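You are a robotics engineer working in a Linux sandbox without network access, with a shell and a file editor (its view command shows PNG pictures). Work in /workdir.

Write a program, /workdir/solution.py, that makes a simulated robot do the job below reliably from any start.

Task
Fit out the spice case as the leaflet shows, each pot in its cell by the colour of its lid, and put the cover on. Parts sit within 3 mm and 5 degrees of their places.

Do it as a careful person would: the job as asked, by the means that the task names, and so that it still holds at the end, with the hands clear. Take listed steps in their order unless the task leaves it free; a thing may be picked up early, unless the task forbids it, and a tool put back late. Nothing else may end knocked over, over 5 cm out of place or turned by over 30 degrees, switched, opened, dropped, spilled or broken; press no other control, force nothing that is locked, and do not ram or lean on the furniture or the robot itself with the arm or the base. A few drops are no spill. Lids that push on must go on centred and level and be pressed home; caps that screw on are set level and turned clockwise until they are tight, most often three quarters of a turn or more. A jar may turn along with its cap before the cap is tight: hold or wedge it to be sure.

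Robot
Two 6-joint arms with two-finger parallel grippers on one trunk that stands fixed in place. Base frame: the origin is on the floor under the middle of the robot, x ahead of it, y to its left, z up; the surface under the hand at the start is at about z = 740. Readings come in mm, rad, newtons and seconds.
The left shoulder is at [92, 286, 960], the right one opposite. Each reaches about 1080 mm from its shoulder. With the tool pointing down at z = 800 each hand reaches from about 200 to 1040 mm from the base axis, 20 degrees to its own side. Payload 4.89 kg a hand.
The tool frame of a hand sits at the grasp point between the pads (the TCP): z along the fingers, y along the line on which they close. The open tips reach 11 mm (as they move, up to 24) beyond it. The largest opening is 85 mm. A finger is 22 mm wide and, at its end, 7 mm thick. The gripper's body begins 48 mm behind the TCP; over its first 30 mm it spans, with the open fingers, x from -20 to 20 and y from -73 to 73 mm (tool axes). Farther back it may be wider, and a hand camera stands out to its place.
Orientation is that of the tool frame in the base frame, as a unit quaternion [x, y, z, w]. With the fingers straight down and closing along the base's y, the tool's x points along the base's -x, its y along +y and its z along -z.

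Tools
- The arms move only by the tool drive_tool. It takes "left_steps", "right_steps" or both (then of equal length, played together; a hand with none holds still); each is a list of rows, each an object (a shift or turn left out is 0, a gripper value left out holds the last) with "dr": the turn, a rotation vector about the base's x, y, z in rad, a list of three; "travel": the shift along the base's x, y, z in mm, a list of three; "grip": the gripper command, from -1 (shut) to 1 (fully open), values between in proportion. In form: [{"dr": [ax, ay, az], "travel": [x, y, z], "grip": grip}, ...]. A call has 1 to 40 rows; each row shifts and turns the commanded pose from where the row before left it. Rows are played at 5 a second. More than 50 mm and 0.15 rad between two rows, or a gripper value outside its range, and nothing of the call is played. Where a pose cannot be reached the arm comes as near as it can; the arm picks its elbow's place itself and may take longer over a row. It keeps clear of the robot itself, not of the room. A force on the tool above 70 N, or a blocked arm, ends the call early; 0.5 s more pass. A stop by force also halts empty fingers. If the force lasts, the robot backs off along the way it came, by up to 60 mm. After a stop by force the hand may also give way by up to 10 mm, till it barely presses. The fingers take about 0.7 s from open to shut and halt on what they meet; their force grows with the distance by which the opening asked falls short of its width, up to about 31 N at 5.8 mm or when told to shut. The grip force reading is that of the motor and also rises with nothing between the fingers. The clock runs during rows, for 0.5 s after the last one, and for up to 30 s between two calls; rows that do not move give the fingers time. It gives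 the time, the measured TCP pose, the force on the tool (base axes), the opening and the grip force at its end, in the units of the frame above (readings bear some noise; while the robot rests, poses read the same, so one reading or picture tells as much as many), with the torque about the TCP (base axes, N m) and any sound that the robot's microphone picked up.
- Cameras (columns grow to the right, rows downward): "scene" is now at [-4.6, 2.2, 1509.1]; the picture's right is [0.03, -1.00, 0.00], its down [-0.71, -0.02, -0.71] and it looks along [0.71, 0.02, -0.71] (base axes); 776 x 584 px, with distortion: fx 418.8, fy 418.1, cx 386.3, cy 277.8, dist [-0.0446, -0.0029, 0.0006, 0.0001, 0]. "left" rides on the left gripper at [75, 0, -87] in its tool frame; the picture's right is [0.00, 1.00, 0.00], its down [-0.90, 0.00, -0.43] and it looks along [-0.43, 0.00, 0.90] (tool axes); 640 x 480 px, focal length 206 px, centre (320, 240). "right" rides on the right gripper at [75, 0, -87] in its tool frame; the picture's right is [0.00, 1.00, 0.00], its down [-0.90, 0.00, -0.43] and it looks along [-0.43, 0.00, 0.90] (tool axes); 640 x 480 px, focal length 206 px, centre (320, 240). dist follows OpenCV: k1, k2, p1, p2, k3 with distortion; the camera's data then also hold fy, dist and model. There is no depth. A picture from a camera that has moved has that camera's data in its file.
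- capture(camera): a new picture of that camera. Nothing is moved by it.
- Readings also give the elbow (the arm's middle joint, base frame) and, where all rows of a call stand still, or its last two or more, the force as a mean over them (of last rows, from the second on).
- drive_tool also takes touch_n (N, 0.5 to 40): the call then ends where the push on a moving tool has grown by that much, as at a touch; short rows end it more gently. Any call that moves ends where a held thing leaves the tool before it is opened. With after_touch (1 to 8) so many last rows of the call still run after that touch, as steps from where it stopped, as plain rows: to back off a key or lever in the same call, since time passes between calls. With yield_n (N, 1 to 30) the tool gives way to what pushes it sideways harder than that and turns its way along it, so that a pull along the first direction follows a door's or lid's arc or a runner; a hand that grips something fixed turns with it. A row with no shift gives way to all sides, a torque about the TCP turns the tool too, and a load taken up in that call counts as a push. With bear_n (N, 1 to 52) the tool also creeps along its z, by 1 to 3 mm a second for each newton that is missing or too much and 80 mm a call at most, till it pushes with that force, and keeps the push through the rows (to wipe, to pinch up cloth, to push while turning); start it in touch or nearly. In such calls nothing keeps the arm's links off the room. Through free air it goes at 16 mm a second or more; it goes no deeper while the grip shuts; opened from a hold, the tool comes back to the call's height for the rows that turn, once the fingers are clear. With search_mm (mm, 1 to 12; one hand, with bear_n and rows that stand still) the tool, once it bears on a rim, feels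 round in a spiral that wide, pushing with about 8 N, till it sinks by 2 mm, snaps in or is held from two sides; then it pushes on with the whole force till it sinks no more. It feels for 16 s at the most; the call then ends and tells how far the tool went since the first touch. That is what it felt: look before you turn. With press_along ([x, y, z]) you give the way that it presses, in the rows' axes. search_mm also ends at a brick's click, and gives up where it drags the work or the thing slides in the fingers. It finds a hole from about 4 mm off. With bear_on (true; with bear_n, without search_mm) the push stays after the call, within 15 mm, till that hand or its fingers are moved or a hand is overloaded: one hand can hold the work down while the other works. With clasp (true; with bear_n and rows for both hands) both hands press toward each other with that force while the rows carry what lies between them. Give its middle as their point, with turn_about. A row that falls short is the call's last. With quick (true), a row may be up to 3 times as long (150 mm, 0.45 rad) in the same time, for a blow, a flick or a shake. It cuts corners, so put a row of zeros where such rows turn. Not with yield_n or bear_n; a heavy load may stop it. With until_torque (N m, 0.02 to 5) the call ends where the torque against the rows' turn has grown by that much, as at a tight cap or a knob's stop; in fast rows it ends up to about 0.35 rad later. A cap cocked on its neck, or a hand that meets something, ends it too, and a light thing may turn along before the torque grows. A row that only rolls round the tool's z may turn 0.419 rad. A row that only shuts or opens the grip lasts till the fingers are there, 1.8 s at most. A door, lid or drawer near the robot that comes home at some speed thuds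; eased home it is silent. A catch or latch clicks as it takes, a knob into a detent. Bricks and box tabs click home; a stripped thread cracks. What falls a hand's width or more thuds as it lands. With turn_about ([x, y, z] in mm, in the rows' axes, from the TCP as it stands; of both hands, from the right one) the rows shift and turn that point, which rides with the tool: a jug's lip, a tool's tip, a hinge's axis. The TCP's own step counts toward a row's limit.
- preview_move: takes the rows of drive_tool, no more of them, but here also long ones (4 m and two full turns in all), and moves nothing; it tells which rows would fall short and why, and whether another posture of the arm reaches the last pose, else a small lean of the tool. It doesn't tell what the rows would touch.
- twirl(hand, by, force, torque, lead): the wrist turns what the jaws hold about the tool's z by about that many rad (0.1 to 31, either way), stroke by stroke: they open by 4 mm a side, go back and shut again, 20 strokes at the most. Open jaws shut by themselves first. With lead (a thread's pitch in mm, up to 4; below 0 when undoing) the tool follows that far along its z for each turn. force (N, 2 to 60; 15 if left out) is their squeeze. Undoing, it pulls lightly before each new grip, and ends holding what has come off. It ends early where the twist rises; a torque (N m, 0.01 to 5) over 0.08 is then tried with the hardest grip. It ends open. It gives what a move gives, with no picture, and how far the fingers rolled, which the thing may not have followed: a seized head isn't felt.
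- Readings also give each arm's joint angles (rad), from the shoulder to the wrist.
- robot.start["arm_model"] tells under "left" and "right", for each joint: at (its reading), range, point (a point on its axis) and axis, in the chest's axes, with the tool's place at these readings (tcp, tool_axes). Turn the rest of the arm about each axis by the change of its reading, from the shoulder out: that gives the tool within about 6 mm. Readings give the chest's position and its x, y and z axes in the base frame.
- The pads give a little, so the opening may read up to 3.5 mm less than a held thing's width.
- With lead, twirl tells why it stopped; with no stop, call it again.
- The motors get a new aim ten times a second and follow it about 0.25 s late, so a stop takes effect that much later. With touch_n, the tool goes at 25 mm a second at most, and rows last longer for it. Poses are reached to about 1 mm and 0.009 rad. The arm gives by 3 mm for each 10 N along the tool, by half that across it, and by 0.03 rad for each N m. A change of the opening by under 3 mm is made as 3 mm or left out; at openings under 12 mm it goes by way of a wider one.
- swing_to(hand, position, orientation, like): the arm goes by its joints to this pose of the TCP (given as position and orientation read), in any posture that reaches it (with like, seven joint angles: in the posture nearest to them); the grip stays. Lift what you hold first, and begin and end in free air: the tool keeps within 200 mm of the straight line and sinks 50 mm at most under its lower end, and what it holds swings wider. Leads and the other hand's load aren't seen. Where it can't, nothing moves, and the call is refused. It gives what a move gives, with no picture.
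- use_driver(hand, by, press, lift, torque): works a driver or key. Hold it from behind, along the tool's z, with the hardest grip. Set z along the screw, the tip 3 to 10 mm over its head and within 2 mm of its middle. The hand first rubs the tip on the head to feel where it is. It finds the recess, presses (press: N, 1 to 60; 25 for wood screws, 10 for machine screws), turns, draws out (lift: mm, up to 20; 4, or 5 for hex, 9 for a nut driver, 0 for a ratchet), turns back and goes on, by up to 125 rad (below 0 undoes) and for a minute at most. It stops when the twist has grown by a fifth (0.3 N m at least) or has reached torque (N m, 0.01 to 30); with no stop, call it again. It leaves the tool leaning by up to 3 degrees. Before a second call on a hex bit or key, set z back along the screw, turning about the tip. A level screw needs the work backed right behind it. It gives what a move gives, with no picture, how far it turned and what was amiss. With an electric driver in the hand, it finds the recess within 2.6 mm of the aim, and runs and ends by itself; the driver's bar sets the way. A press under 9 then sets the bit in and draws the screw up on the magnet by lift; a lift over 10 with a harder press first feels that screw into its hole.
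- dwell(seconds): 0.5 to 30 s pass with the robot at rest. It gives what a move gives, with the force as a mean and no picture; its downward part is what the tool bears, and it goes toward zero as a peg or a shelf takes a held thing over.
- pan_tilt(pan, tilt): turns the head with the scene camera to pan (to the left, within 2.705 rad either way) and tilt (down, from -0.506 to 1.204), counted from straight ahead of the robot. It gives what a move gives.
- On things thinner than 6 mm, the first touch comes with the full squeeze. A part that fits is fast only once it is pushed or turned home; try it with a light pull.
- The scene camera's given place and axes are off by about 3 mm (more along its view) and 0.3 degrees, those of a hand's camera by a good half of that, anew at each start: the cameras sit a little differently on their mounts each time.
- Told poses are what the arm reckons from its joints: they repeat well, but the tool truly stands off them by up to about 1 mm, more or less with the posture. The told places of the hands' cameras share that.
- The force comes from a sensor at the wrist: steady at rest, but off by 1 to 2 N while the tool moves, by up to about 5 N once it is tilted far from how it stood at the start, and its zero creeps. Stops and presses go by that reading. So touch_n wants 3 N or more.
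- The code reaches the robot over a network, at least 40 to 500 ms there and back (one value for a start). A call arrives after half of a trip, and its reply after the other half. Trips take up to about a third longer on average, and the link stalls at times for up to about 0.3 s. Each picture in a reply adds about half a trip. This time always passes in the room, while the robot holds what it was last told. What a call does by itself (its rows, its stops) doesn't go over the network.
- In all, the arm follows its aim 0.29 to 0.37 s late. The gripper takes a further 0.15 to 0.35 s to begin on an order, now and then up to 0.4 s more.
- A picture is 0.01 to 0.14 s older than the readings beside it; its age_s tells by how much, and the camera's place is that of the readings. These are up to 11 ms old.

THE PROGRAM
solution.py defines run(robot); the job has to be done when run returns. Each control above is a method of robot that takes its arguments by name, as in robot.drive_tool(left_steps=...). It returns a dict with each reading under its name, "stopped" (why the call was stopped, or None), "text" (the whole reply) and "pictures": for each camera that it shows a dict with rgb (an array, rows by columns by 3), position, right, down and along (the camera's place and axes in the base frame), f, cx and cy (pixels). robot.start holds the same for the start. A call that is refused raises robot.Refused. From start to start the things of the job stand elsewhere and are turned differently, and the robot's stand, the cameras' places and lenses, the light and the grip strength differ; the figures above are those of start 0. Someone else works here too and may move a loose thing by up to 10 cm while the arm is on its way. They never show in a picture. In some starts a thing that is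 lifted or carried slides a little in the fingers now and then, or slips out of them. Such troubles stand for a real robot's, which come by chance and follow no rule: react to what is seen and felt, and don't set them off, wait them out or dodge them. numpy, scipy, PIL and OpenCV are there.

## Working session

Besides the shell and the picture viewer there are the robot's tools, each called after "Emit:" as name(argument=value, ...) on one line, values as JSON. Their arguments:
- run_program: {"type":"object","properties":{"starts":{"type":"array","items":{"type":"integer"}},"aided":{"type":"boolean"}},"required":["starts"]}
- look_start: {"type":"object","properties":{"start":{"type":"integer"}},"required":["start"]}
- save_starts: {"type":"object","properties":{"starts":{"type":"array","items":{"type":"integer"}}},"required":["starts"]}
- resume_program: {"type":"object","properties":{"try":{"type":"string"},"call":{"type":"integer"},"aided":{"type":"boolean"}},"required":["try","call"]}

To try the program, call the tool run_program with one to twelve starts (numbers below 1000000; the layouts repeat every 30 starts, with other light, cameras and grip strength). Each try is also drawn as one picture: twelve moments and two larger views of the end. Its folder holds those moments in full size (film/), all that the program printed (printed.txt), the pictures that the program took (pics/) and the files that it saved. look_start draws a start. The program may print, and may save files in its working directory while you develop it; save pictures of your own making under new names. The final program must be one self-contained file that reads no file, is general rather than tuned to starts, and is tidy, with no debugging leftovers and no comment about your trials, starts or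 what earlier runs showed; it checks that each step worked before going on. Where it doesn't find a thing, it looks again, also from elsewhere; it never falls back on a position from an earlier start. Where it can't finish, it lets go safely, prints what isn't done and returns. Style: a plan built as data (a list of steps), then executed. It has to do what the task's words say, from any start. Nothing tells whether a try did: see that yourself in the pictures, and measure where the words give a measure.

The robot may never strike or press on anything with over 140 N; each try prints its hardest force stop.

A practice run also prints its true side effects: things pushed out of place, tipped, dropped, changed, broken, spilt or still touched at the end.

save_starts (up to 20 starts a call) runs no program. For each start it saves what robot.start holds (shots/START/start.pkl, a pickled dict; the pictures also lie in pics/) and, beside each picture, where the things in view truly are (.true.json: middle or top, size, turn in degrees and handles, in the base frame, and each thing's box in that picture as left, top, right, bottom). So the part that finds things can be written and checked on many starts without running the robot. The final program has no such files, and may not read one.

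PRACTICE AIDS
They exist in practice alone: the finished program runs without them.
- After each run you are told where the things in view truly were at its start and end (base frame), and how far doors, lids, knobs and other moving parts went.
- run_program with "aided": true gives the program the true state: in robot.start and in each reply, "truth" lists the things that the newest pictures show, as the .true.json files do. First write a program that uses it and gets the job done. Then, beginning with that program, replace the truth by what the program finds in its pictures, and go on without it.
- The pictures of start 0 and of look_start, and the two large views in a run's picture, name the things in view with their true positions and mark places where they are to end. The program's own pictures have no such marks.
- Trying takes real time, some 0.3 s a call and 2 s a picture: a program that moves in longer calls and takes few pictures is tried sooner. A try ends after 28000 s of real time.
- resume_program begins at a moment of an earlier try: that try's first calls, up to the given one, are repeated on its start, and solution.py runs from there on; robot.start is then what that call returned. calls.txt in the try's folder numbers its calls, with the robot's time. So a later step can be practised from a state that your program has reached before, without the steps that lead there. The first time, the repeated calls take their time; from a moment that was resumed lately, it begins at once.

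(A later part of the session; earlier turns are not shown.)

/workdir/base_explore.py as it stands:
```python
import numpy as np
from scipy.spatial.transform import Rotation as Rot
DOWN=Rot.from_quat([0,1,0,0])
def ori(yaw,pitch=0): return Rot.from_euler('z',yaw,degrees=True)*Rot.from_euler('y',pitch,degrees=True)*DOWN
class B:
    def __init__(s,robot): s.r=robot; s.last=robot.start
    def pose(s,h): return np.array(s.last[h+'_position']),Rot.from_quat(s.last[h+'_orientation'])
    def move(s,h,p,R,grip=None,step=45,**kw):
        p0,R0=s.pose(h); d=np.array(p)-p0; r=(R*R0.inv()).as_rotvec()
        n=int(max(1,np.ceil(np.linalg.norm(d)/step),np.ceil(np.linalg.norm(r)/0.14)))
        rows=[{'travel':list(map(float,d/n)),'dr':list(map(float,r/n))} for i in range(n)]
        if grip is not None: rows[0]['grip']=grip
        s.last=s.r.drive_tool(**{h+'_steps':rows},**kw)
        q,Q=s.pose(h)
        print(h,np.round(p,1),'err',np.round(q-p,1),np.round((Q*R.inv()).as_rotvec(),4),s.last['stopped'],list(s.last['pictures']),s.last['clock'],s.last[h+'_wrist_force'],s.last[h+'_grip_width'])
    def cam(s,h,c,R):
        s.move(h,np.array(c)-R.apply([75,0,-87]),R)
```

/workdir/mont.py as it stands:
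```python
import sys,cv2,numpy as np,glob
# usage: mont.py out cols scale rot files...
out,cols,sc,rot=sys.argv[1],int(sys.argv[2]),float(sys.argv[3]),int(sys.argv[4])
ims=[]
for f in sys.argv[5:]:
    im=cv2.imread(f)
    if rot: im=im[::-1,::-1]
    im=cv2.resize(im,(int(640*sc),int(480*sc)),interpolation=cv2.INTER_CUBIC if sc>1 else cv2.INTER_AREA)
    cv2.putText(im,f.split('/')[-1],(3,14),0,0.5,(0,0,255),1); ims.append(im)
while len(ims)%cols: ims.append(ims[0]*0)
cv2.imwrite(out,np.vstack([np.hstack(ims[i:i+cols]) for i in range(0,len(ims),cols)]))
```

```bash
cd /workdir; d=$(ls -d runs/* | tail -1); ls $d/pics/*.png; grep -v -e '^left_' -e '^right_' -e ^chest $d/printed.txt | cut -c1-230
```

```text
runs/003_start1/pics/000_left.png
runs/003_start1/pics/000_right.png
runs/003_start1/pics/000_scene.png
runs/003_start1/pics/022_right.png
runs/003_start1/pics/028_right.png
runs/003_start1/pics/034_right.png
runs/003_start1/pics/040_right.png
runs/003_start1/pics/046_right.png
runs/003_start1/pics/059_right.png
runs/003_start1/pics/063_right.png
runs/003_start1/pics/069_right.png
runs/003_start1/pics/070_scene.png
runs/003_start1/pics/075_left.png
runs/003_start1/pics/083_left.png
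runs/003_start1/pics/087_left.png
runs/003_start1/pics/097_left.png
runs/003_start1/pics/106_left.png
right [ 560 -680  900] err [0.  0.2 0.1] [-0.002 -0.002  0.   ] None [] 2.4 [0.3, -0.4, 0.7] 85.3
zero 3.4 [560.0, -679.5, 899.6] [0.0, 1.0, 0.0, 0.001] [0.1, 0.1, 0.7] [0.0, 0.0, 0.0] 85.3 0.1 None
zero 4.4 [560.0, -679.4, 899.7] [0.0, 1.0, 0.0, 0.001] [0.1, 0.0, 0.8] [0.02, 0.0, 0.01] 85.3 0.1 None
zero 5.5 [560.0, -679.4, 899.6] [0.0, 1.0, 0.0, 0.001] [0.1, 0.2, 0.6] [-0.02, 0.0, 0.01] 85.3 0.1 None
x.3 6.5 [560.0, -679.4, 899.6] [0.0, 1.0, 0.0, 0.001] [0.4, 0.1, 0.6] [-0.01, 0.04, 0.0] 85.3 0.0 None
x.3 7.5 [560.0, -679.4, 899.7] [0.0, 1.0, 0.0, 0.001] [0.4, 0.2, 0.7] [-0.02, 0.04, 0.01] 85.3 0.0 None
x.3 8.4 [561.1, -679.5, 899.6] [0.0, 1.0, 0.0, 0.001] [0.6, -0.1, 0.2] [0.02, 0.07, 0.0] 85.3 0.0 None
x.3 9.5 [561.1, -679.5, 899.7] [0.0, 1.0, 0.0, 0.001] [0.5, -0.3, 0.4] [0.04, 0.05, 0.0] 85.3 0.1 None
x-.3 10.4 [561.1, -679.5, 899.6] [0.0, 1.0, 0.0, 0.001] [0.6, 0.0, 0.3] [0.0, 0.07, 0.0] 85.3 0.1 None
x-.3 11.4 [561.1, -679.5, 899.7] [0.0, 1.0, 0.0, 0.001] [0.7, -0.1, 0.4] [0.02, 0.07, 0.0] 85.3 0.0 None
x-.3 12.4 [559.7, -679.5, 899.8] [0.0, 1.0, 0.0, 0.001] [0.6, -0.1, 0.4] [0.02, 0.07, -0.01] 85.3 0.0 None
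x-.3 13.4 [559.7, -679.4, 899.8] [0.0, 1.0, 0.0, 0.001] [0.7, 0.2, 0.4] [-0.02, 0.08, -0.02] 85.3 0.0 None
yaw 14.4 [559.7, -679.4, 899.8] [0.0, 1.0, 0.0, 0.001] [0.8, 0.3, 0.2] [-0.05, 0.09, -0.01] 85.3 0.2 None
yaw 15.4 [559.7, -679.4, 899.8] [-0.005, 1.0, 0.0, 0.001] [0.9, -0.1, 0.4] [0.0, 0.1, -0.01] 85.3 0.0 None
yaw 16.4 [559.7, -679.4, 899.8] [-0.005, 1.0, 0.0, 0.001] [0.7, -0.2, 0.5] [0.01, 0.07, -0.01] 85.3 0.0 None
yaw 17.4 [559.7, -679.4, 899.8] [-0.005, 1.0, 0.0, 0.001] [1.0, 0.1, 0.3] [-0.02, 0.11, -0.01] 85.3 0.1 None
right [ 560 -680  790] err [-0.2  0.2  0.2] [0.004 0.004 0.   ] None [] 18.8 [0.4, 0.1, 0.4] 85.3
w85 19.7 [559.7, -679.9, 790.2] [0.0, 1.0, 0.002, -0.001] [0.2, 0.0, 0.6] [0.01, 0.0, 0.0] 85.3 0.2 None
touch 24.9 [560.0, -680.0, 750.8] [0.0, 1.0, 0.001, -0.001] [0.3, 0.0, 2.3] [0.03, 0.03, -0.01] 85.3 0.1 stopped in row 22 (right hand): the force on the tool changed by as much as was asked; the commanded pose now lies on the row
clock: 24.9
right joints allow a turn about the tool's z of: [3.665, -2.269]
head pan, tilt: [-0.141, 0.883]
stopped in row 22 (right hand): the force on the tool changed by as much as was asked; the commanded pose now lies on the row's line, as far along as the tool got
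zero 26.1 [560.0, -680.1, 750.9] [0.0, 1.0, 0.001, -0.001] [0.5, -0.1, 1.9] [0.04, 0.04, -0.01] 85.3 0.0 None
right [ 560 -680  790] err [ 0.  -0.1  0.1] [0. 0. 0.] None [] 27.1 [0.4, 0.3, -0.4] 85.3
w60 28.7 [560.1, -680.3, 790.1] [0.0, 1.0, 0.0, 0.0] [0.5, 0.0, -0.2] [-0.01, 0.04, -0.02] 60.3 0.0 None
touch 33.0 [560.6, -680.5, 758.9] [0.0, 1.0, 0.0, 0.0] [0.2, 0.9, 1.8] [-0.13, 0.03, 0.01] 60.3 0.1 stopped in row 18 (right hand): the force on the tool changed by as much as was asked; the commanded pose now lies on the row's li
zero 34.2 [560.5, -680.6, 758.9] [0.0, 1.0, 0.0, 0.0] [0.2, 0.8, 1.4] [-0.12, 0.02, 0.01] 60.3 0.0 None
right [ 560 -680  790] err [-0.4  0.7 -0.2] [0. 0. 0.] None [] 35.2 [0.4, 0.2, -0.1] 60.3
w40 36.8 [559.8, -679.4, 789.9] [0.0, 1.0, 0.0, 0.0] [0.6, 0.1, -0.3] [-0.03, 0.06, -0.02] 40.3 0.0 None
touch 40.9 [560.3, -679.4, 762.4] [0.0, 1.0, 0.0, 0.0] [0.3, 0.0, 1.5] [0.0, 0.02, -0.02] 40.3 0.0 stopped in row 16 (right hand): the force on the tool changed by as much as was asked; the commanded pose now lies on the row's lin
zero 42.1 [560.3, -679.4, 762.4] [0.0, 1.0, 0.0, 0.0] [0.3, 0.0, 1.4] [0.0, 0.03, -0.02] 40.3 0.1 None
right [ 560 -680  790] err [-0.8  0.4 -0.4] [ 0.    -0.002  0.   ] None [] 43.0 [0.0, -0.4, 0.0] 40.3
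w24 44.4 [559.3, -679.7, 789.6] [0.0, 1.0, 0.0, 0.0] [0.0, -0.4, 0.0] [0.04, -0.03, -0.02] 24.4 0.0 None
touch 48.3 [559.6, -679.6, 763.9] [0.0, 1.0, 0.0, 0.0] [0.6, 0.2, 0.6] [-0.04, 0.07, -0.01] 24.4 0.0 stopped in row 16 (right hand): the force on the tool changed by as much as was asked; the commanded pose now lies on the row's l
zero 49.5 [559.6, -679.6, 763.9] [0.0, 1.0, 0.0, 0.0] [0.7, -0.1, 0.5] [0.0, 0.1, -0.01] 24.4 0.1 None
right [ 560 -680  790] err [-0.6 -0.3  0. ] [ 0.    -0.002  0.   ] None [] 50.5 [0.4, 0.2, 0.1] 24.4
w8 51.9 [559.4, -680.3, 789.8] [0.0, 1.0, 0.0, 0.0] [0.1, 0.1, 0.1] [-0.02, -0.01, -0.01] 8.7 0.1 None
touch 55.7 [559.9, -680.5, 764.0] [0.0, 1.0, 0.0, 0.0] [0.8, -0.1, 1.6] [0.0, 0.11, 0.02] 8.7 0.0 stopped in row 15 (right hand): the force on the tool changed by as much as was asked; the commanded pose now lies on the row's line
zero 56.9 [559.9, -680.5, 764.0] [0.0, 1.0, 0.0, 0.0] [0.7, -0.2, 1.2] [0.01, 0.1, 0.02] 8.7 0.0 None
right [ 560 -680  790] err [-0.5  0.   0. ] [ 0.    -0.002  0.   ] None [] 57.9 [0.0, 0.8, 0.3] 8.7
right [ 560 -680  900] err [0.3 0.5 0.6] [ 0.    -0.002  0.   ] None [] 59.2 [0.8, 0.0, -0.4] 8.7
right [ 676 -155  900] err [-0.2 -0.4 -0.8] [-0.002  0.     0.   ] None [] 62.4 [-0.3, 0.3, 0.3] 8.7
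right [ 676 -155  790] err [ 0.  -0.3 -0.2] [0.    0.004 0.   ] None [] 63.8 [0.4, 0.7, 0.4] 8.7
touch floor 66.8 [676.1, -155.0, 772.1] [0.0, 1.0, 0.0, -0.001] [0.3, 0.0, 1.6] [-0.03, 0.05, 0.01] 8.7 0.1 stopped in row 12 (right hand): the force on the tool changed by as much as was asked; the commanded pose now lies on the 
right [ 676 -155  900] err [-0.1  0.   0.3] [0. 0. 0.] None [] 68.1 [0.1, 0.4, 0.2] 23.5
right [ 470 -468  860] err [-0.6 -0.7 -0.9] [-0.0042 -0.0015 -0.    ] None [] 71.3 [0.1, 0.0, 0.5] 23.5
right [ 470 -468  796] err [ 0.4  0.2 -0.4] [ 0.0028  0.0001 -0.    ] None [] 73.3 [0.2, 1.4, 0.6] 23.5
grip 74.7 [470.4, -467.7, 795.6] [0.725, -0.688, -0.001, -0.001] [0.1, 1.3, 0.8] [-0.18, 0.01, 0.01] 8.1 19.7 None
right [ 470 -468  860] err [-0.2 -0.5  0.6] [ 0.0028  0.0001 -0.    ] None [] 76.8 [0.4, 0.6, 0.3] 8.1
right [ 694 -154  860] err [-0.5  0.5 -0.5] [0.006  0.0002 0.0022] None [] 80.0 [0.3, 0.3, 0.1] 8.1
right [ 694 -154  835] err [ 0.4 -0.2  0.3] [-0.002  -0.0001  0.0022] None [] 81.0 [0.3, 0.4, 0.4] 8.1
zero 82.4 [694.1, -154.3, 835.1] [-0.036, 0.999, -0.001, -0.001] [0.1, 0.2, 0.5] [-0.03, 0.0, -0.01] 8.1 19.9 None
right [ 694 -154  860] err [-0.2 -0.4 -0.4] [-0.0021  0.0019  0.0022] None [] 83.7 [0.1, 0.3, 0.6] 8.1
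right [ 470 -468  860] err [1.4 0.3 0. ] [-0.     -0.     -0.0043] None [] 87.0 [1.1, 0.5, 1.1] 8.1
left [763 135 860] err [ 0.2  0.4 -0.3] [ 0.0041  0.0044 -0.0019] None [] 90.0 [-0.3, -0.9, 0.1] 24.4
left [763 135 796] err [0.4 0.1 0.3] [-0.0069 -0.0045 -0.0005] None [] 91.9 [-0.1, -0.9, 0.6] 24.4
grip 93.5 [763.4, 135.1, 796.2] [0.682, 0.731, 0.0, 0.004] [-0.3, -0.9, 0.8] [0.12, -0.02, 0.0] 8.1 19.6 None
left [763 135 860] err [-0.3  0.5  0.3] [ 0.0028  0.0001 -0.0005] None [] 95.3 [-0.8, -0.7, 0.3] 8.1
left [ 670.5 -155.4  860. ] err [ 0.2 -0.6  0.6] [-0.0001  0.0028 -0.0005] None [] 97.5 [0.3, -0.3, -0.8] 8.1
left [ 670.5 -155.4  830. ] err [-0.1  0.1 -0.4] [-0.0015  0.0014 -0.0005] None [] 98.5 [0.0, 0.3, 0.4] 8.1
zero 99.9 [670.3, -155.4, 829.6] [0.682, 0.731, -0.001, 0.0] [-0.4, 0.3, 0.6] [-0.05, -0.03, 0.02] 8.1 19.9 None
insert 105.7 [670.6, -155.8, 786.3] [0.681, 0.732, -0.002, 0.001] [-0.3, 0.5, 1.5] [-0.07, -0.06, 0.01] 8.1 19.6 stopped in row 25 (left hand): the force on the tool changed by as much as was asked; the commanded pose now lies on 
zero 107.1 [670.6, -155.7, 786.3] [0.681, 0.732, -0.001, 0.0] [-0.6, 0.5, 0.8] [-0.09, -0.05, 0.03] 8.1 19.4 None
left [ 670.5 -155.4  860. ] err [ 0.1  0.2 -0.2] [-0.0015  0.0014 -0.0005] None [] 109.0 [-0.4, 0.5, -0.1] 8.1
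left [800 400 860] err [ 0.2  0.5 -0.5] [ 0.0015 -0.0014 -0.0005] None [] 112.5 [0.0, -0.3, 0.1] 8.1
left [800 400 790] err [ 0.4 -0.5  0.8] [ 0.0043 -0.0013 -0.0005] None [] 113.6 [-0.3, -0.6, -0.2] 8.1
stand 116.1 [800.4, 399.7, 778.4] [0.682, 0.731, 0.001, 0.001] [0.3, 0.1, 0.8] [-0.07, 0.0, 0.02] 8.1 19.6 stopped in row 9 (left hand): the force on the tool changed by as much as was asked; the commanded pose now lies on the row
open 117.8 [800.3, 399.7, 778.3] [0.682, 0.731, 0.001, 0.001] [0.1, 0.1, 0.1] [-0.02, 0.03, 0.0] 60.3 0.0 None
left [800 400 880] err [-0.2 -0.4 -0.4] [ 0.0001 -0.0028 -0.0005] None [] 119.2 [-0.3, 1.0, -1.0] 60.3
left [469 120 880] err [-0.1  1.1  0.2] [-0.002 -0.004  0.002] None [] 122.2 [-0.2, 0.7, 0.9] 60.3
left [469 120 808] err [ 0.2 -0.2  0. ] [-0.002  0.01   0.   ] None [] 124.2 [0.1, 0.0, 1.3] 60.3
grip 126.3 [469.1, 119.8, 807.9] [0.0, 1.0, -0.001, -0.004] [-0.1, 0.2, 1.3] [0.0, -0.01, 0.02] 42.0 19.8 None
left [469 120 890] err [-0.1 -0.2  0.2] [ 0.004 -0.004  0.   ] None [] 128.3 [-1.0, 0.7, -0.7] 42.0
left [ 700 -130  890] err [0.2 0.1 0. ] [-0.0012  0.0026  0.0006] None [] 130.8 [-0.7, 0.1, -1.3] 42.0
left [ 700 -130  860] err [ 0.1  0.2 -0.1] [ 0.0014  0.0037 -0.002 ] None [] 131.8 [-0.2, 0.1, -1.0] 42.0
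zero 133.2 [700.0, -129.8, 860.1] [0.351, 0.936, 0.0, -0.002] [-0.2, -0.1, -0.4] [0.0, -0.01, 0.0] 42.0 19.7 None
clock: 133.2
left joints allow a turn about the tool's z of: [2.793, -3.142]
head pan, tilt: [-0.141, 0.883]
```

```bash
cd /workdir/runs/003_start1/pics; python3 ../../../mont.py /tmp/a.png 3 1 0 028*png 034*png 046*png 059*png 069*png 075*png 083*png 097*png 106*png
```

```text
(no output)
```

View /tmp/a.png

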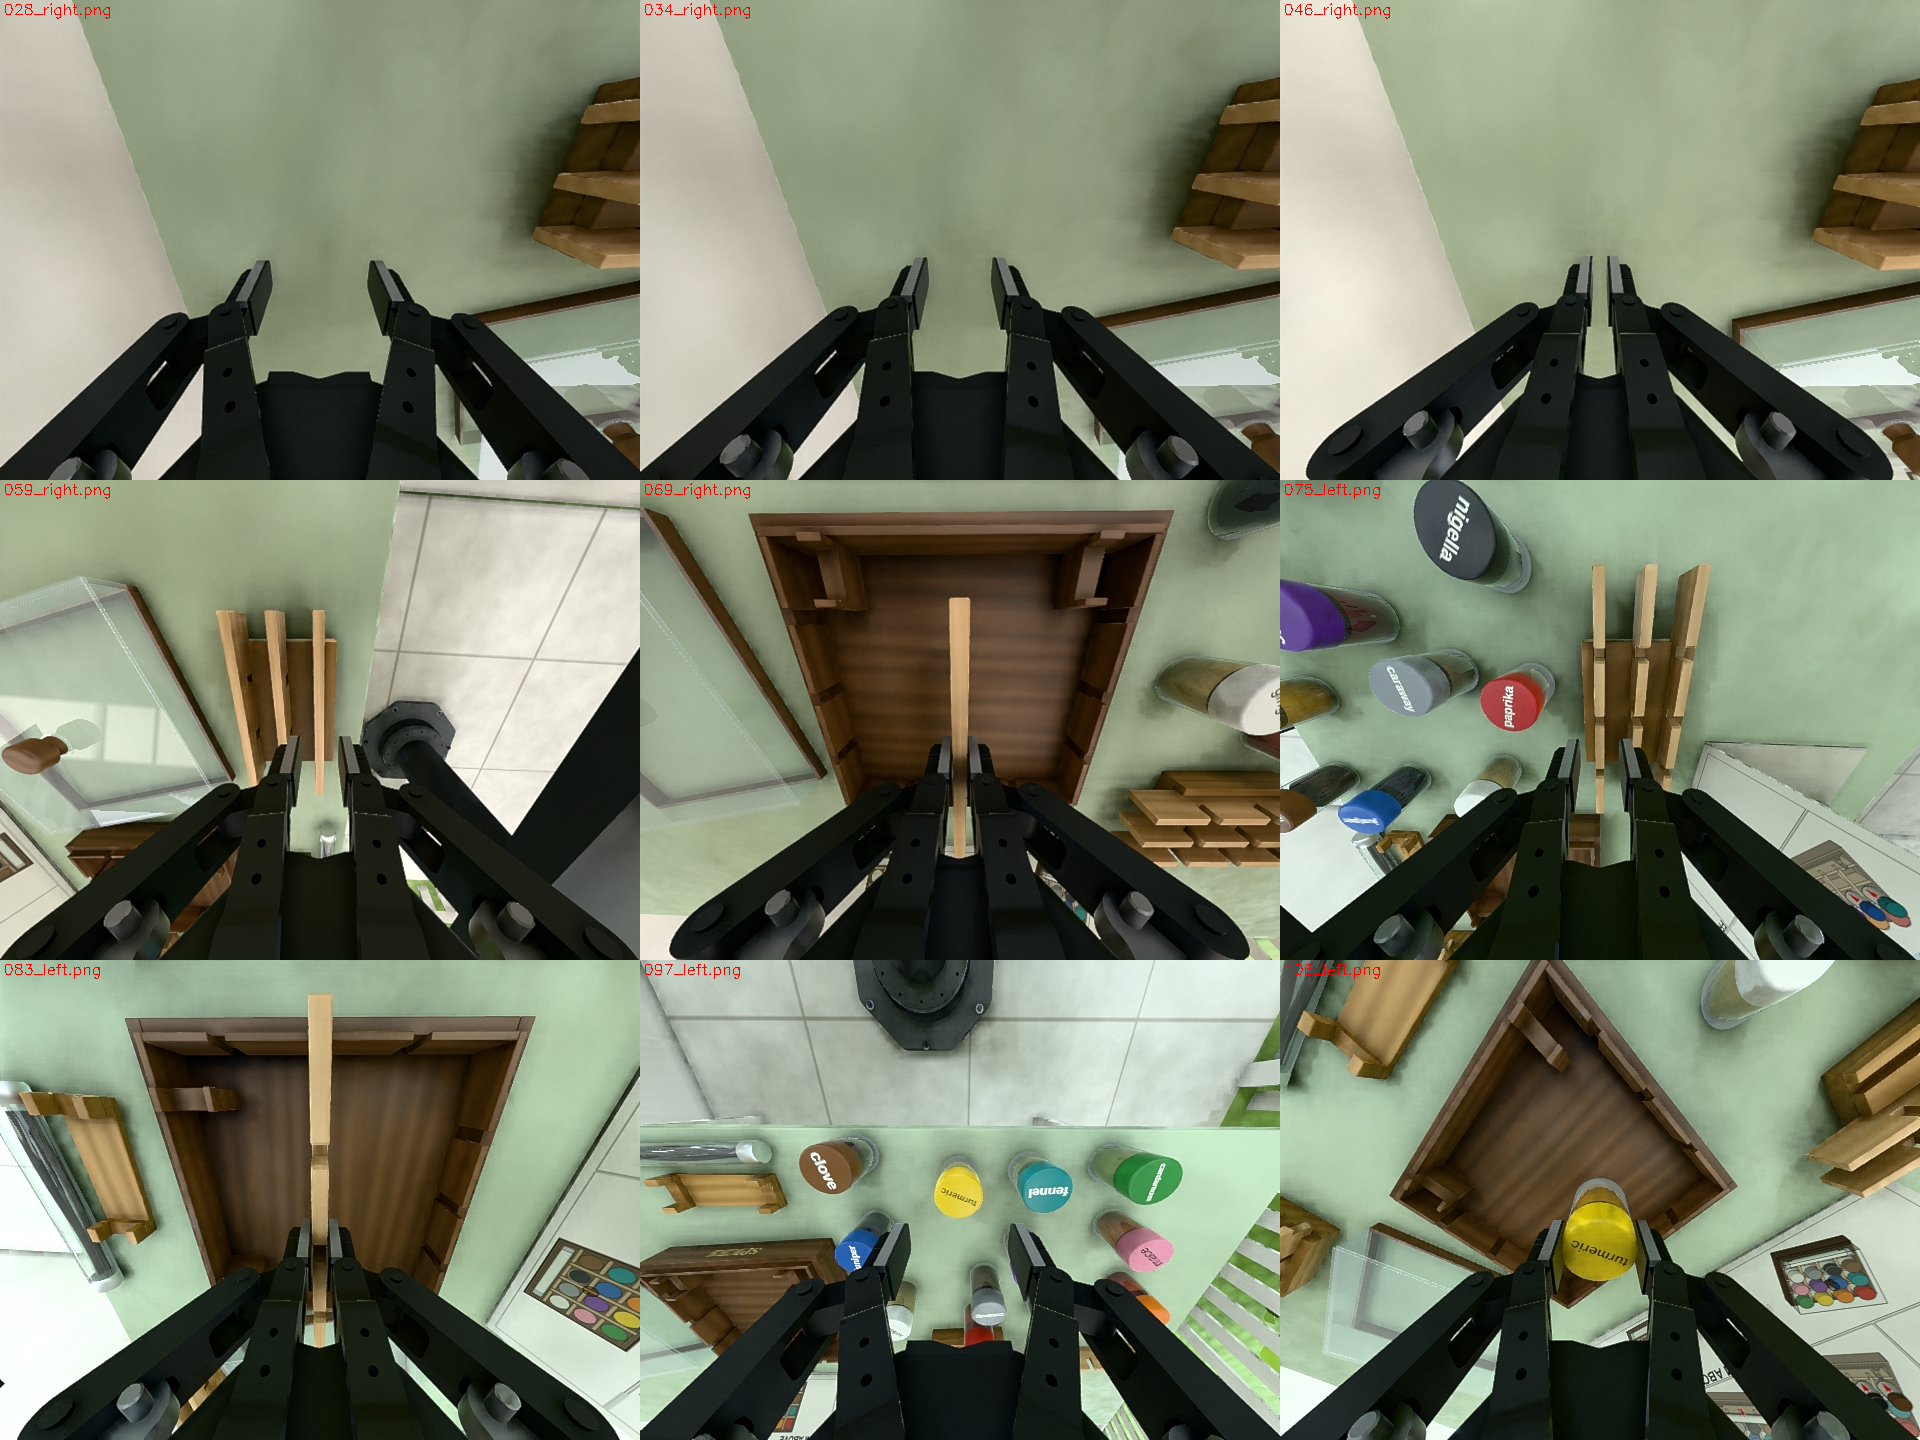

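```bash
cd /workdir; cat base_explore.py > solution.py; cat >> solution.py <<'E'
def run(robot):
    b=B(robot); T={}
    def cap(c):
        r=robot.capture(camera=c)
        for t in r['truth']:
            if 'pot' not in t['name'] and 'divider'!=t['name'][-7:] and (t['name'] not in T or T[t['name']]['centre']!=t['centre']): print(t)
            T[t['name']]=t
    def rows(h,rs,tag='',**kw):
        b.last=robot.drive_tool(**{h+'_steps':rs},**kw); L=b.last
        print(tag,L['clock'],L[h+'_position'],L[h+'_orientation'],L[h+'_wrist_force'],L[h+'_moment'],L[h+'_grip_width'],L[h+'_grip_force'],L['stopped'])
    h='right'
    cap('scene')
    b.move(h,[560,-400,880],ori(-30)); cap(h)
    b.move(h,[440,-100,850],ori(0),grip=0.1); cap(h)
    c=np.array(T['spice case']['centre']); cy=T['spice case']['yaw']
    t=T['vanilla tube']; p=np.array(t['centre']); y=t['yaw']%180-180
    b.move(h,p+[0,0,90],ori(y)); cap(h)
    b.move(h,p+[0,0,18],ori(y),step=15); rows(h,[{'grip':-1}],'grip')
    b.move(h,p+[0,0,100],ori(y),step=15)
    q=c+Rot.from_euler('z',cy,degrees=True).apply([0,-79.5,0])
    b.move(h,[q[0],q[1],870],ori(cy-180))
    b.move(h,[q[0],q[1],835],ori(cy-180)); cap(h)
    rows(h,[{'travel':[0,0,-2]}]*25,'touch',touch_n=4)
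    rows(h,[{'grip':30/42.5-1}],'open')
    b.move(h,[q[0],q[1],900],ori(cy-180),step=15); cap(h)
    t=T['clear cover']; p=np.array(t['centre']); y=(t['yaw']+90)%180-90
    b.move(h,[p[0],p[1],900],ori(y),grip=0.2); cap(h)
    b.move(h,[p[0],p[1],817],ori(y),step=15); rows(h,[{'grip':-1}],'grip'); cap(h)
    b.move(h,[p[0],p[1],920],ori(y),step=15); rows(h,[{},{},{}],'zero');cap(h)
    b.move(h,[c[0],c[1],920],ori(cy-180))
    b.move('left',[c[0]-30,c[1]+220,900],ori(-100,-50)); cap('left')
    b.move(h,[c[0],c[1],900],ori(cy-180)); cap(h)
    rows(h,[{'travel':[0,0,-2]}]*30,'touch',touch_n=4); cap(h); cap('left')
    rows(h,[{'grip':0.2}],'open')
    b.move(h,[c[0],c[1],950],ori(cy-180)); cap(h)
    b.move('left',[730,570,950],ori(-90,0))
    b.move('left',[730,520,830],ori(-90,-45)); cap('left')
    b.move('left',[800,300,900],ori(-90,0)); cap('left')
    b.move('left',[800,200,850],ori(-150,0)); cap('left')
E
```

```text
(no output)
```

Emit:
run_program(starts=[2], aided=true)

```text
start 2: the program crashed; ended at 6 s after 5 calls; force stops 0; side effects: none; picture: runs/004_start2/film.png
truly, at the start (base frame, mm): spice case middle [634.0, -86.0, 766.0], turned 159.0 degrees; long divider middle [699.0, 190.0, 776.0], turned -72.0 degrees; long divider middle [729.0, 200.0, 776.0], turned -72.0 degrees; long divider middle [759.0, 210.0, 776.0], turned -72.0 degrees; short divider middle [433.0, -311.0, 776.0], turned -112.0 degrees; short divider middle [463.0, -324.0, 776.0], turned -112.0 degrees; short divider middle [493.0, -336.0, 776.0], turned -112.0 degrees; paprika pot middle [605.0, 211.0, 773.0], turned -177.0 degrees; saffron pot middle [731.0, 457.0, 773.0], turned 40.0 degrees; turmeric pot middle [445.0, 234.0, 773.0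], turned -122.0 degrees; cardamom pot middle [609.0, 426.0, 773.0], turned -73.0 degrees; fennel pot middle [419.0, 337.0, 773.0], turned 21.0 degrees; juniper pot middle [510.0, 113.0, 773.0], turned -104.0 degrees; sumac pot middle [520.0, 285.0, 773.0], turned -90.0 degrees; mace pot middle [515.0, 349.0, 773.0], turned -107.0 degrees; clove pot middle [429.0, 141.0, 773.0], turned -119.0 degrees
truly, at the end (base frame, mm): spice case middle [634.0, -86.0, 766.0], turned 159.0 degrees; long divider middle [699.0, 190.0, 776.0], turned -72.0 degrees; long divider middle [729.0, 200.0, 776.0], turned -72.0 degrees; long divider middle [759.0, 210.0, 776.0], turned -72.0 degrees; short divider middle [433.0, -311.0, 776.0], turned -112.0 degrees; short divider middle [463.0, -324.0, 776.0], turned -112.0 degrees; short divider middle [493.0, -336.0, 776.0], turned -112.0 degrees; paprika pot middle [605.0, 211.0, 773.0], turned -177.0 degrees; saffron pot middle [731.0, 457.0, 773.0], turned 40.0 degrees; turmeric pot middle [445.0, 234.0, 773.0], turned -122.0 degrees; cardamom pot middle [609.0, 426.0, 773.0], turned -73.0 degrees; fennel pot middle [419.0, 337.0, 773.0], turned 21.0 degrees; juniper pot middle [510.0, 113.0, 773.0], turned -104.0 degrees; sumac pot middle [520.0, 285.0, 773.0], turned -90.0 degrees; mace pot middle [515.0, 349.0, 773.0], turned -107.0 degrees; clove pot middle [429.0, 141.0, 773.0], turned -119.0 degrees
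{'name': 'spice case', 'centre': [634.0, -86.0, 766.0], 'size': [228.0, 217.0, 52.0], 'yaw': 159.0, 'tilt': 0, 'foot_top_z': [740.0, 792.0]}
right [ 560 -400  880] err [-0.3 -0.2  0. ] [-0.0016 -0.0058 -0.0022] None [] 2.4 [0.4, 0.2, -0.1] 85.1
right [ 440 -100  850] err [-0.6  0.2 -0.1] [-0.002  0.006  0.   ] None [] 5.7 [0.1, 0.4, 0.4] 47.2
Traceback (most recent call last):
  File "solution.py", line 33, in run
    t=T['vanilla tube']; p=np.array(t['centre']); y=t['yaw']%180-180
      ~^^^^^^^^^^^^^^^^
KeyError: 'vanilla tube'
```

```bash
cd /workdir; d=$(ls -d runs/* | tail -1); grep -v -e ' err ' $d/printed.txt | cut -c1-200; cd $d/pics; python3 ../../../mont.py /tmp/a.png 4 0.75 0 $(ls *t.png | grep -v ^000)
```

```text
{'name': 'spice case', 'centre': [634.0, -86.0, 766.0], 'size': [228.0, 217.0, 52.0], 'yaw': 159.0, 'tilt': 0, 'foot_top_z': [740.0, 792.0]}
Traceback (most recent call last):
  File "solution.py", line 33, in run
    t=T['vanilla tube']; p=np.array(t['centre']); y=t['yaw']%180-180
      ~^^^^^^^^^^^^^^^^
KeyError: 'vanilla tube'
```

View /tmp/a.png

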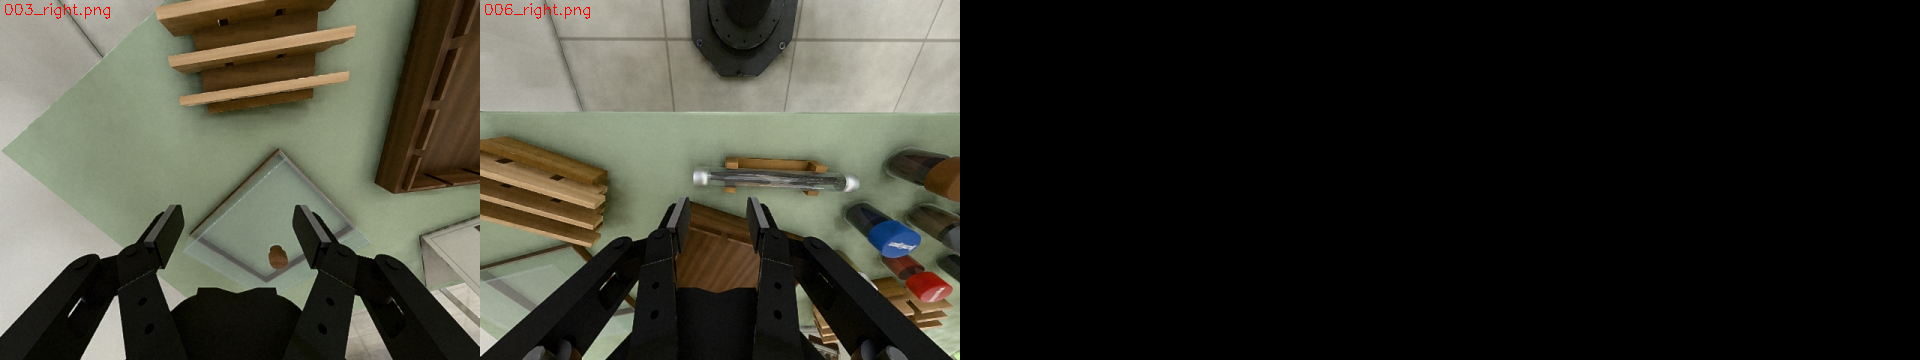

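```bash
cd /workdir; sed -i "s/^    cap('scene')/    cap('scene'); robot.pan_tilt(pan=-1.3,tilt=0.8); b.move('left',[500,900,1100],ori(60,-70)); cap('left'); cap('scene')/; s/^    b.move('left',\[c\[0\]-30/    b.move('left',[550,400,1000],ori(0)); b.move('left',[c[0]-30/" solution.py
```

```text
(no output)
```

Emit:
run_program(starts=[2], aided=true)

```text
start 2: the program ran to its end; ended at 87 s after 48 calls; force stops 0; side effects: none; picture: runs/005_start2/film.png
truly, at the start (base frame, mm): spice case middle [634.0, -86.0, 766.0], turned 159.0 degrees; long divider middle [699.0, 190.0, 776.0], turned -72.0 degrees; long divider middle [729.0, 200.0, 776.0], turned -72.0 degrees; long divider middle [759.0, 210.0, 776.0], turned -72.0 degrees; short divider middle [433.0, -311.0, 776.0], turned -112.0 degrees; short divider middle [463.0, -324.0, 776.0], turned -112.0 degrees; short divider middle [493.0, -336.0, 776.0], turned -112.0 degrees; paprika pot middle [605.0, 211.0, 773.0], turned -177.0 degrees; saffron pot middle [731.0, 457.0, 773.0], turned 40.0 degrees; turmeric pot middle [445.0, 234.0, 773.0], turned -122.0 degrees; cardamom pot middle [609.0, 426.0, 773.0], turned -73.0 degrees; fennel pot middle [419.0, 337.0, 773.0], turned 21.0 degrees; juniper pot middle [510.0, 113.0, 773.0], turned -104.0 degrees; sumac pot middle [520.0, 285.0, 773.0], turned -90.0 degrees; mace pot middle [515.0, 349.0, 773.0], turned -107.0 degrees; clove pot middle [429.0, 141.0, 773.0], turned -119.0 degrees
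truly, at the end (base frame, mm): spice case middle [634.0, -86.0, 766.0], turned 159.0 degrees; long divider middle [699.0, 190.0, 776.0], turned -72.0 degrees; long divider middle [729.0, 200.0, 776.0], turned -72.0 degrees; long divider middle [759.0, 210.0, 776.0], turned -72.0 degrees; short divider middle [433.0, -311.0, 776.0], turned -112.0 degrees; short divider middle [463.0, -324.0, 776.0], turned -112.0 degrees; short divider middle [493.0, -336.0, 776.0], turned -112.0 degrees; paprika pot middle [605.0, 211.0, 773.0], turned -177.0 degrees; saffron pot middle [731.0, 457.0, 773.0], turned 40.0 degrees; turmeric pot middle [445.0, 234.0, 773.0], turned -122.0 degrees; cardamom pot middle [609.0, 426.0, 773.0], turned -73.0 degrees; juniper pot middle [510.0, 113.0, 773.0], turned -104.0 degrees; sumac pot middle [520.0, 285.0, 773.0], turned -90.0 degrees; mace pot middle [515.0, 349.0, 773.0], turned -107.0 degrees; nigella pot middle [617.0, 320.0, 773.0], turned 71.0 degrees; caraway pot middle [514.0, 213.0, 773.0], turned -82.0 degrees
0], 'size': [194.0, 24.0, 24.0], 'yaw': -21.0, 'tilt': 3, 'foot_top_z': [777.0, 803.0]}
right [ 704. -415.  900.] err [ 0.3 -0.2  0. ] [0.0068 0.0024 0.0015] None [] 40.8 [0.1, 0.5, 0.2] 51.5
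right [ 704. -415.  817.] err [0.6 0.4 0. ] [-0.0044  0.0008 -0.0057] None [] 43.6 [0.3, 0.5, 0.5] 51.5
grip 45.2 [704.4, -414.6, 817.1] [0.597, 0.802, -0.002, 0.001] [-0.7, 0.4, 0.4] [-0.03, -0.17, 0.02] 27.5 28.5 None
right [ 704. -415.  920.] err [-0.2 -0.4  0.3] [-0.0044  0.0008  0.0043] None [] 48.3 [0.0, 0.4, -3.2] 27.5
zero 50.0 [703.8, -415.3, 920.2] [0.593, 0.805, -0.002, 0.001] [0.3, 0.3, -3.5] [-0.03, 0.07, 0.0] 27.5 28.6 None
{'name': 'clear cover', 'centre': [704.0, -415.0, 880.0], 'size': [222.0, 211.0, 74.0], 'yaw': 108.0, 'tilt': 0, 'foot_top_z': [843.0, 917.0]}
right [634. -86. 920.] err [-0.2  0.6  0.1] [0.009  0.0044 0.0027] None [] 53.1 [0.3, 0.1, -2.9] 27.5
left [ 550  400 1000] err [-1.1 -0.2  0.3] [ 0.004 -0.002  0.   ] None [] 56.5 [-0.3, 0.6, 0.0] 85.1
left [604. 134. 900.] err [ 0.4  0.3 -0.4] [-0.0011  0.0024 -0.0016] None [] 60.4 [0.1, 2.5, 1.2] 85.1
{'name': 'clear cover', 'centre': [634.0, -85.0, 880.0], 'size': [222.0, 211.0, 74.0], 'yaw': 160.0, 'tilt': 1, 'foot_top_z': [841.0, 919.0]}
right [634. -86. 900.] err [-0.1 -0.1 -0.4] [0.0004 0.002  0.0004] None [] 62.2 [0.7, 0.7, -3.3] 27.5
{'name': 'clear cover', 'centre': [634.0, -86.0, 859.0], 'size': [222.0, 211.0, 74.0], 'yaw': 160.0, 'tilt': 0, 'foot_top_z': [822.0, 897.0]}
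touch 68.2 [634.4, -86.0, 860.9] [0.182, 0.983, -0.001, -0.001] [0.2, 0.3, -2.9] [-0.02, 0.03, 0.01] 27.5 28.8 stopped in row 22 (right hand): the force on the tool changed by as much as was asked; the commanded pose now lies on the row's line, as far along as the tool got
{'name': 'clear cover', 'centre': [635.0, -86.0, 821.0], 'size': [222.0, 211.0, 74.0], 'yaw': 160.0, 'tilt': 0, 'foot_top_z': [784.0, 858.0]}
open 71.3 [634.2, -86.6, 861.4] [0.181, 0.983, -0.002, 0.001] [0.2, 0.5, -0.1] [-0.06, 0.04, 0.01] 50.9 0.2 None
right [634. -86. 950.] err [-0.5  0.5 -0.2] [-0.0043 -0.0012  0.0023] None [] 72.7 [0.1, 0.1, -0.2] 50.9
left [730 570 950] err [0.1 1.  0.1] [-0.0014  0.0042  0.0028] None [] 76.5 [0.1, 0.3, 0.5] 85.1
left [730 520 830] err [-0.1 -0.8  0.1] [ 0.0005 -0.006   0.004 ] None [] 78.8 [-1.3, 2.1, 0.7] 85.1
left [800 300 900] err [ 0.5  1.3 -0.7] [ 0.0014  0.0014 -0.0028] None [] 82.4 [-0.4, 0.2, 0.3] 85.1
left [800 200 850] err [-0.4 -1.3 -0.3] [0.0048 0.0054 0.0022] None [] 86.5 [-0.3, 0.0, 0.0] 85.1
```

```bash
cd /workdir; d=$(ls -d runs/* | tail -1); grep -v -e ' err ' $d/printed.txt | cut -c1-200; cd $d/pics; python3 ../../../mont.py /tmp/a.png 4 0.75 0 $(ls *t.png | grep -v ^000 | tail -n +4)
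```

```text
{'name': 'spice case', 'centre': [634.0, -86.0, 766.0], 'size': [228.0, 217.0, 52.0], 'yaw': 159.0, 'tilt': 0, 'foot_top_z': [740.0, 792.0]}
{'name': 'vanilla tube', 'centre': [444.0, -32.0, 764.0], 'size': [194.0, 24.0, 24.0], 'yaw': -93.0, 'tilt': 3, 'foot_top_z': [751.0, 777.0]}
{'name': 'clear cover', 'centre': [704.0, -415.0, 777.0], 'size': [222.0, 211.0, 74.0], 'yaw': 107.0, 'tilt': 0, 'foot_top_z': [740.0, 814.0]}
{'name': 'short divider rack', 'centre': [463.0, -324.0, 754.0], 'size': [120.0, 94.0, 28.0], 'yaw': -112.0, 'tilt': 0, 'foot_top_z': [740.0, 768.0]}
{'name': 'tube rest', 'centre': [445.0, -32.0, 753.0], 'size': [40.0, 120.0, 25.0], 'yaw': -3.0, 'tilt': 0, 'foot_top_z': [740.0, 765.0]}
grip 21.7 [444.3, -32.1, 782.7] [0.725, 0.689, 0.002, 0.001] [0.5, 0.0, -0.3] [0.02, 0.07, 0.0] 24.0 29.2 None
{'name': 'vanilla tube', 'centre': [662.0, -12.0, 816.0], 'size': [194.0, 24.0, 24.0], 'yaw': -21.0, 'tilt': 3, 'foot_top_z': [804.0, 829.0]}
{'name': 'tube rest', 'centre': [444.0, -32.0, 753.0], 'size': [40.0, 120.0, 25.0], 'yaw': -3.0, 'tilt': 0, 'foot_top_z': [740.0, 765.0]}
{'name': 'long divider rack', 'centre': [729.0, 200.0, 754.0], 'size': [120.0, 94.0, 28.0], 'yaw': -72.0, 'tilt': 0, 'foot_top_z': [740.0, 768.0]}
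{'name': 'leaflet', 'centre': [956.0, 40.0, 873.0], 'size': [420.0, 193.0, 265.0], 'yaw': -89.0, 'tilt': 0, 'foot_top_z': [740.0, 1005.0]}
touch 32.5 [662.4, -11.9, 808.9] [0.18, 0.984, 0.002, 0.001] [-0.3, 0.4, 0.2] [-0.03, 0.01, -0.07] 24.0 28.8 stopped in row 15 (right hand): the force on the tool changed by as much as was asked; the 
open 34.6 [662.4, -11.9, 808.9] [0.18, 0.984, 0.002, 0.001] [-0.3, 0.0, 0.4] [0.0, -0.03, 0.02] 30.4 0.1 None
{'name': 'vanilla tube', 'centre': [662.0, -12.0, 790.0], 'size': [194.0, 24.0, 24.0], 'yaw': -21.0, 'tilt': 3, 'foot_top_z': [777.0, 803.0]}
grip 45.2 [704.4, -414.6, 817.1] [0.597, 0.802, -0.002, 0.001] [-0.7, 0.4, 0.4] [-0.03, -0.17, 0.02] 27.5 28.5 None
zero 50.0 [703.8, -415.3, 920.2] [0.593, 0.805, -0.002, 0.001] [0.3, 0.3, -3.5] [-0.03, 0.07, 0.0] 27.5 28.6 None
{'name': 'clear cover', 'centre': [704.0, -415.0, 880.0], 'size': [222.0, 211.0, 74.0], 'yaw': 108.0, 'tilt': 0, 'foot_top_z': [843.0, 917.0]}
{'name': 'clear cover', 'centre': [634.0, -85.0, 880.0], 'size': [222.0, 211.0, 74.0], 'yaw': 160.0, 'tilt': 1, 'foot_top_z': [841.0, 919.0]}
{'name': 'clear cover', 'centre': [634.0, -86.0, 859.0], 'size': [222.0, 211.0, 74.0], 'yaw': 160.0, 'tilt': 0, 'foot_top_z': [822.0, 897.0]}
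touch 68.2 [634.4, -86.0, 860.9] [0.182, 0.983, -0.001, -0.001] [0.2, 0.3, -2.9] [-0.02, 0.03, 0.01] 27.5 28.8 stopped in row 22 (right hand): the force on the tool changed by as much as was asked; th
{'name': 'clear cover', 'centre': [635.0, -86.0, 821.0], 'size': [222.0, 211.0, 74.0], 'yaw': 160.0, 'tilt': 0, 'foot_top_z': [784.0, 858.0]}
open 71.3 [634.2, -86.6, 861.4] [0.181, 0.983, -0.002, 0.001] [0.2, 0.5, -0.1] [-0.06, 0.04, 0.01] 50.9 0.2 None
```

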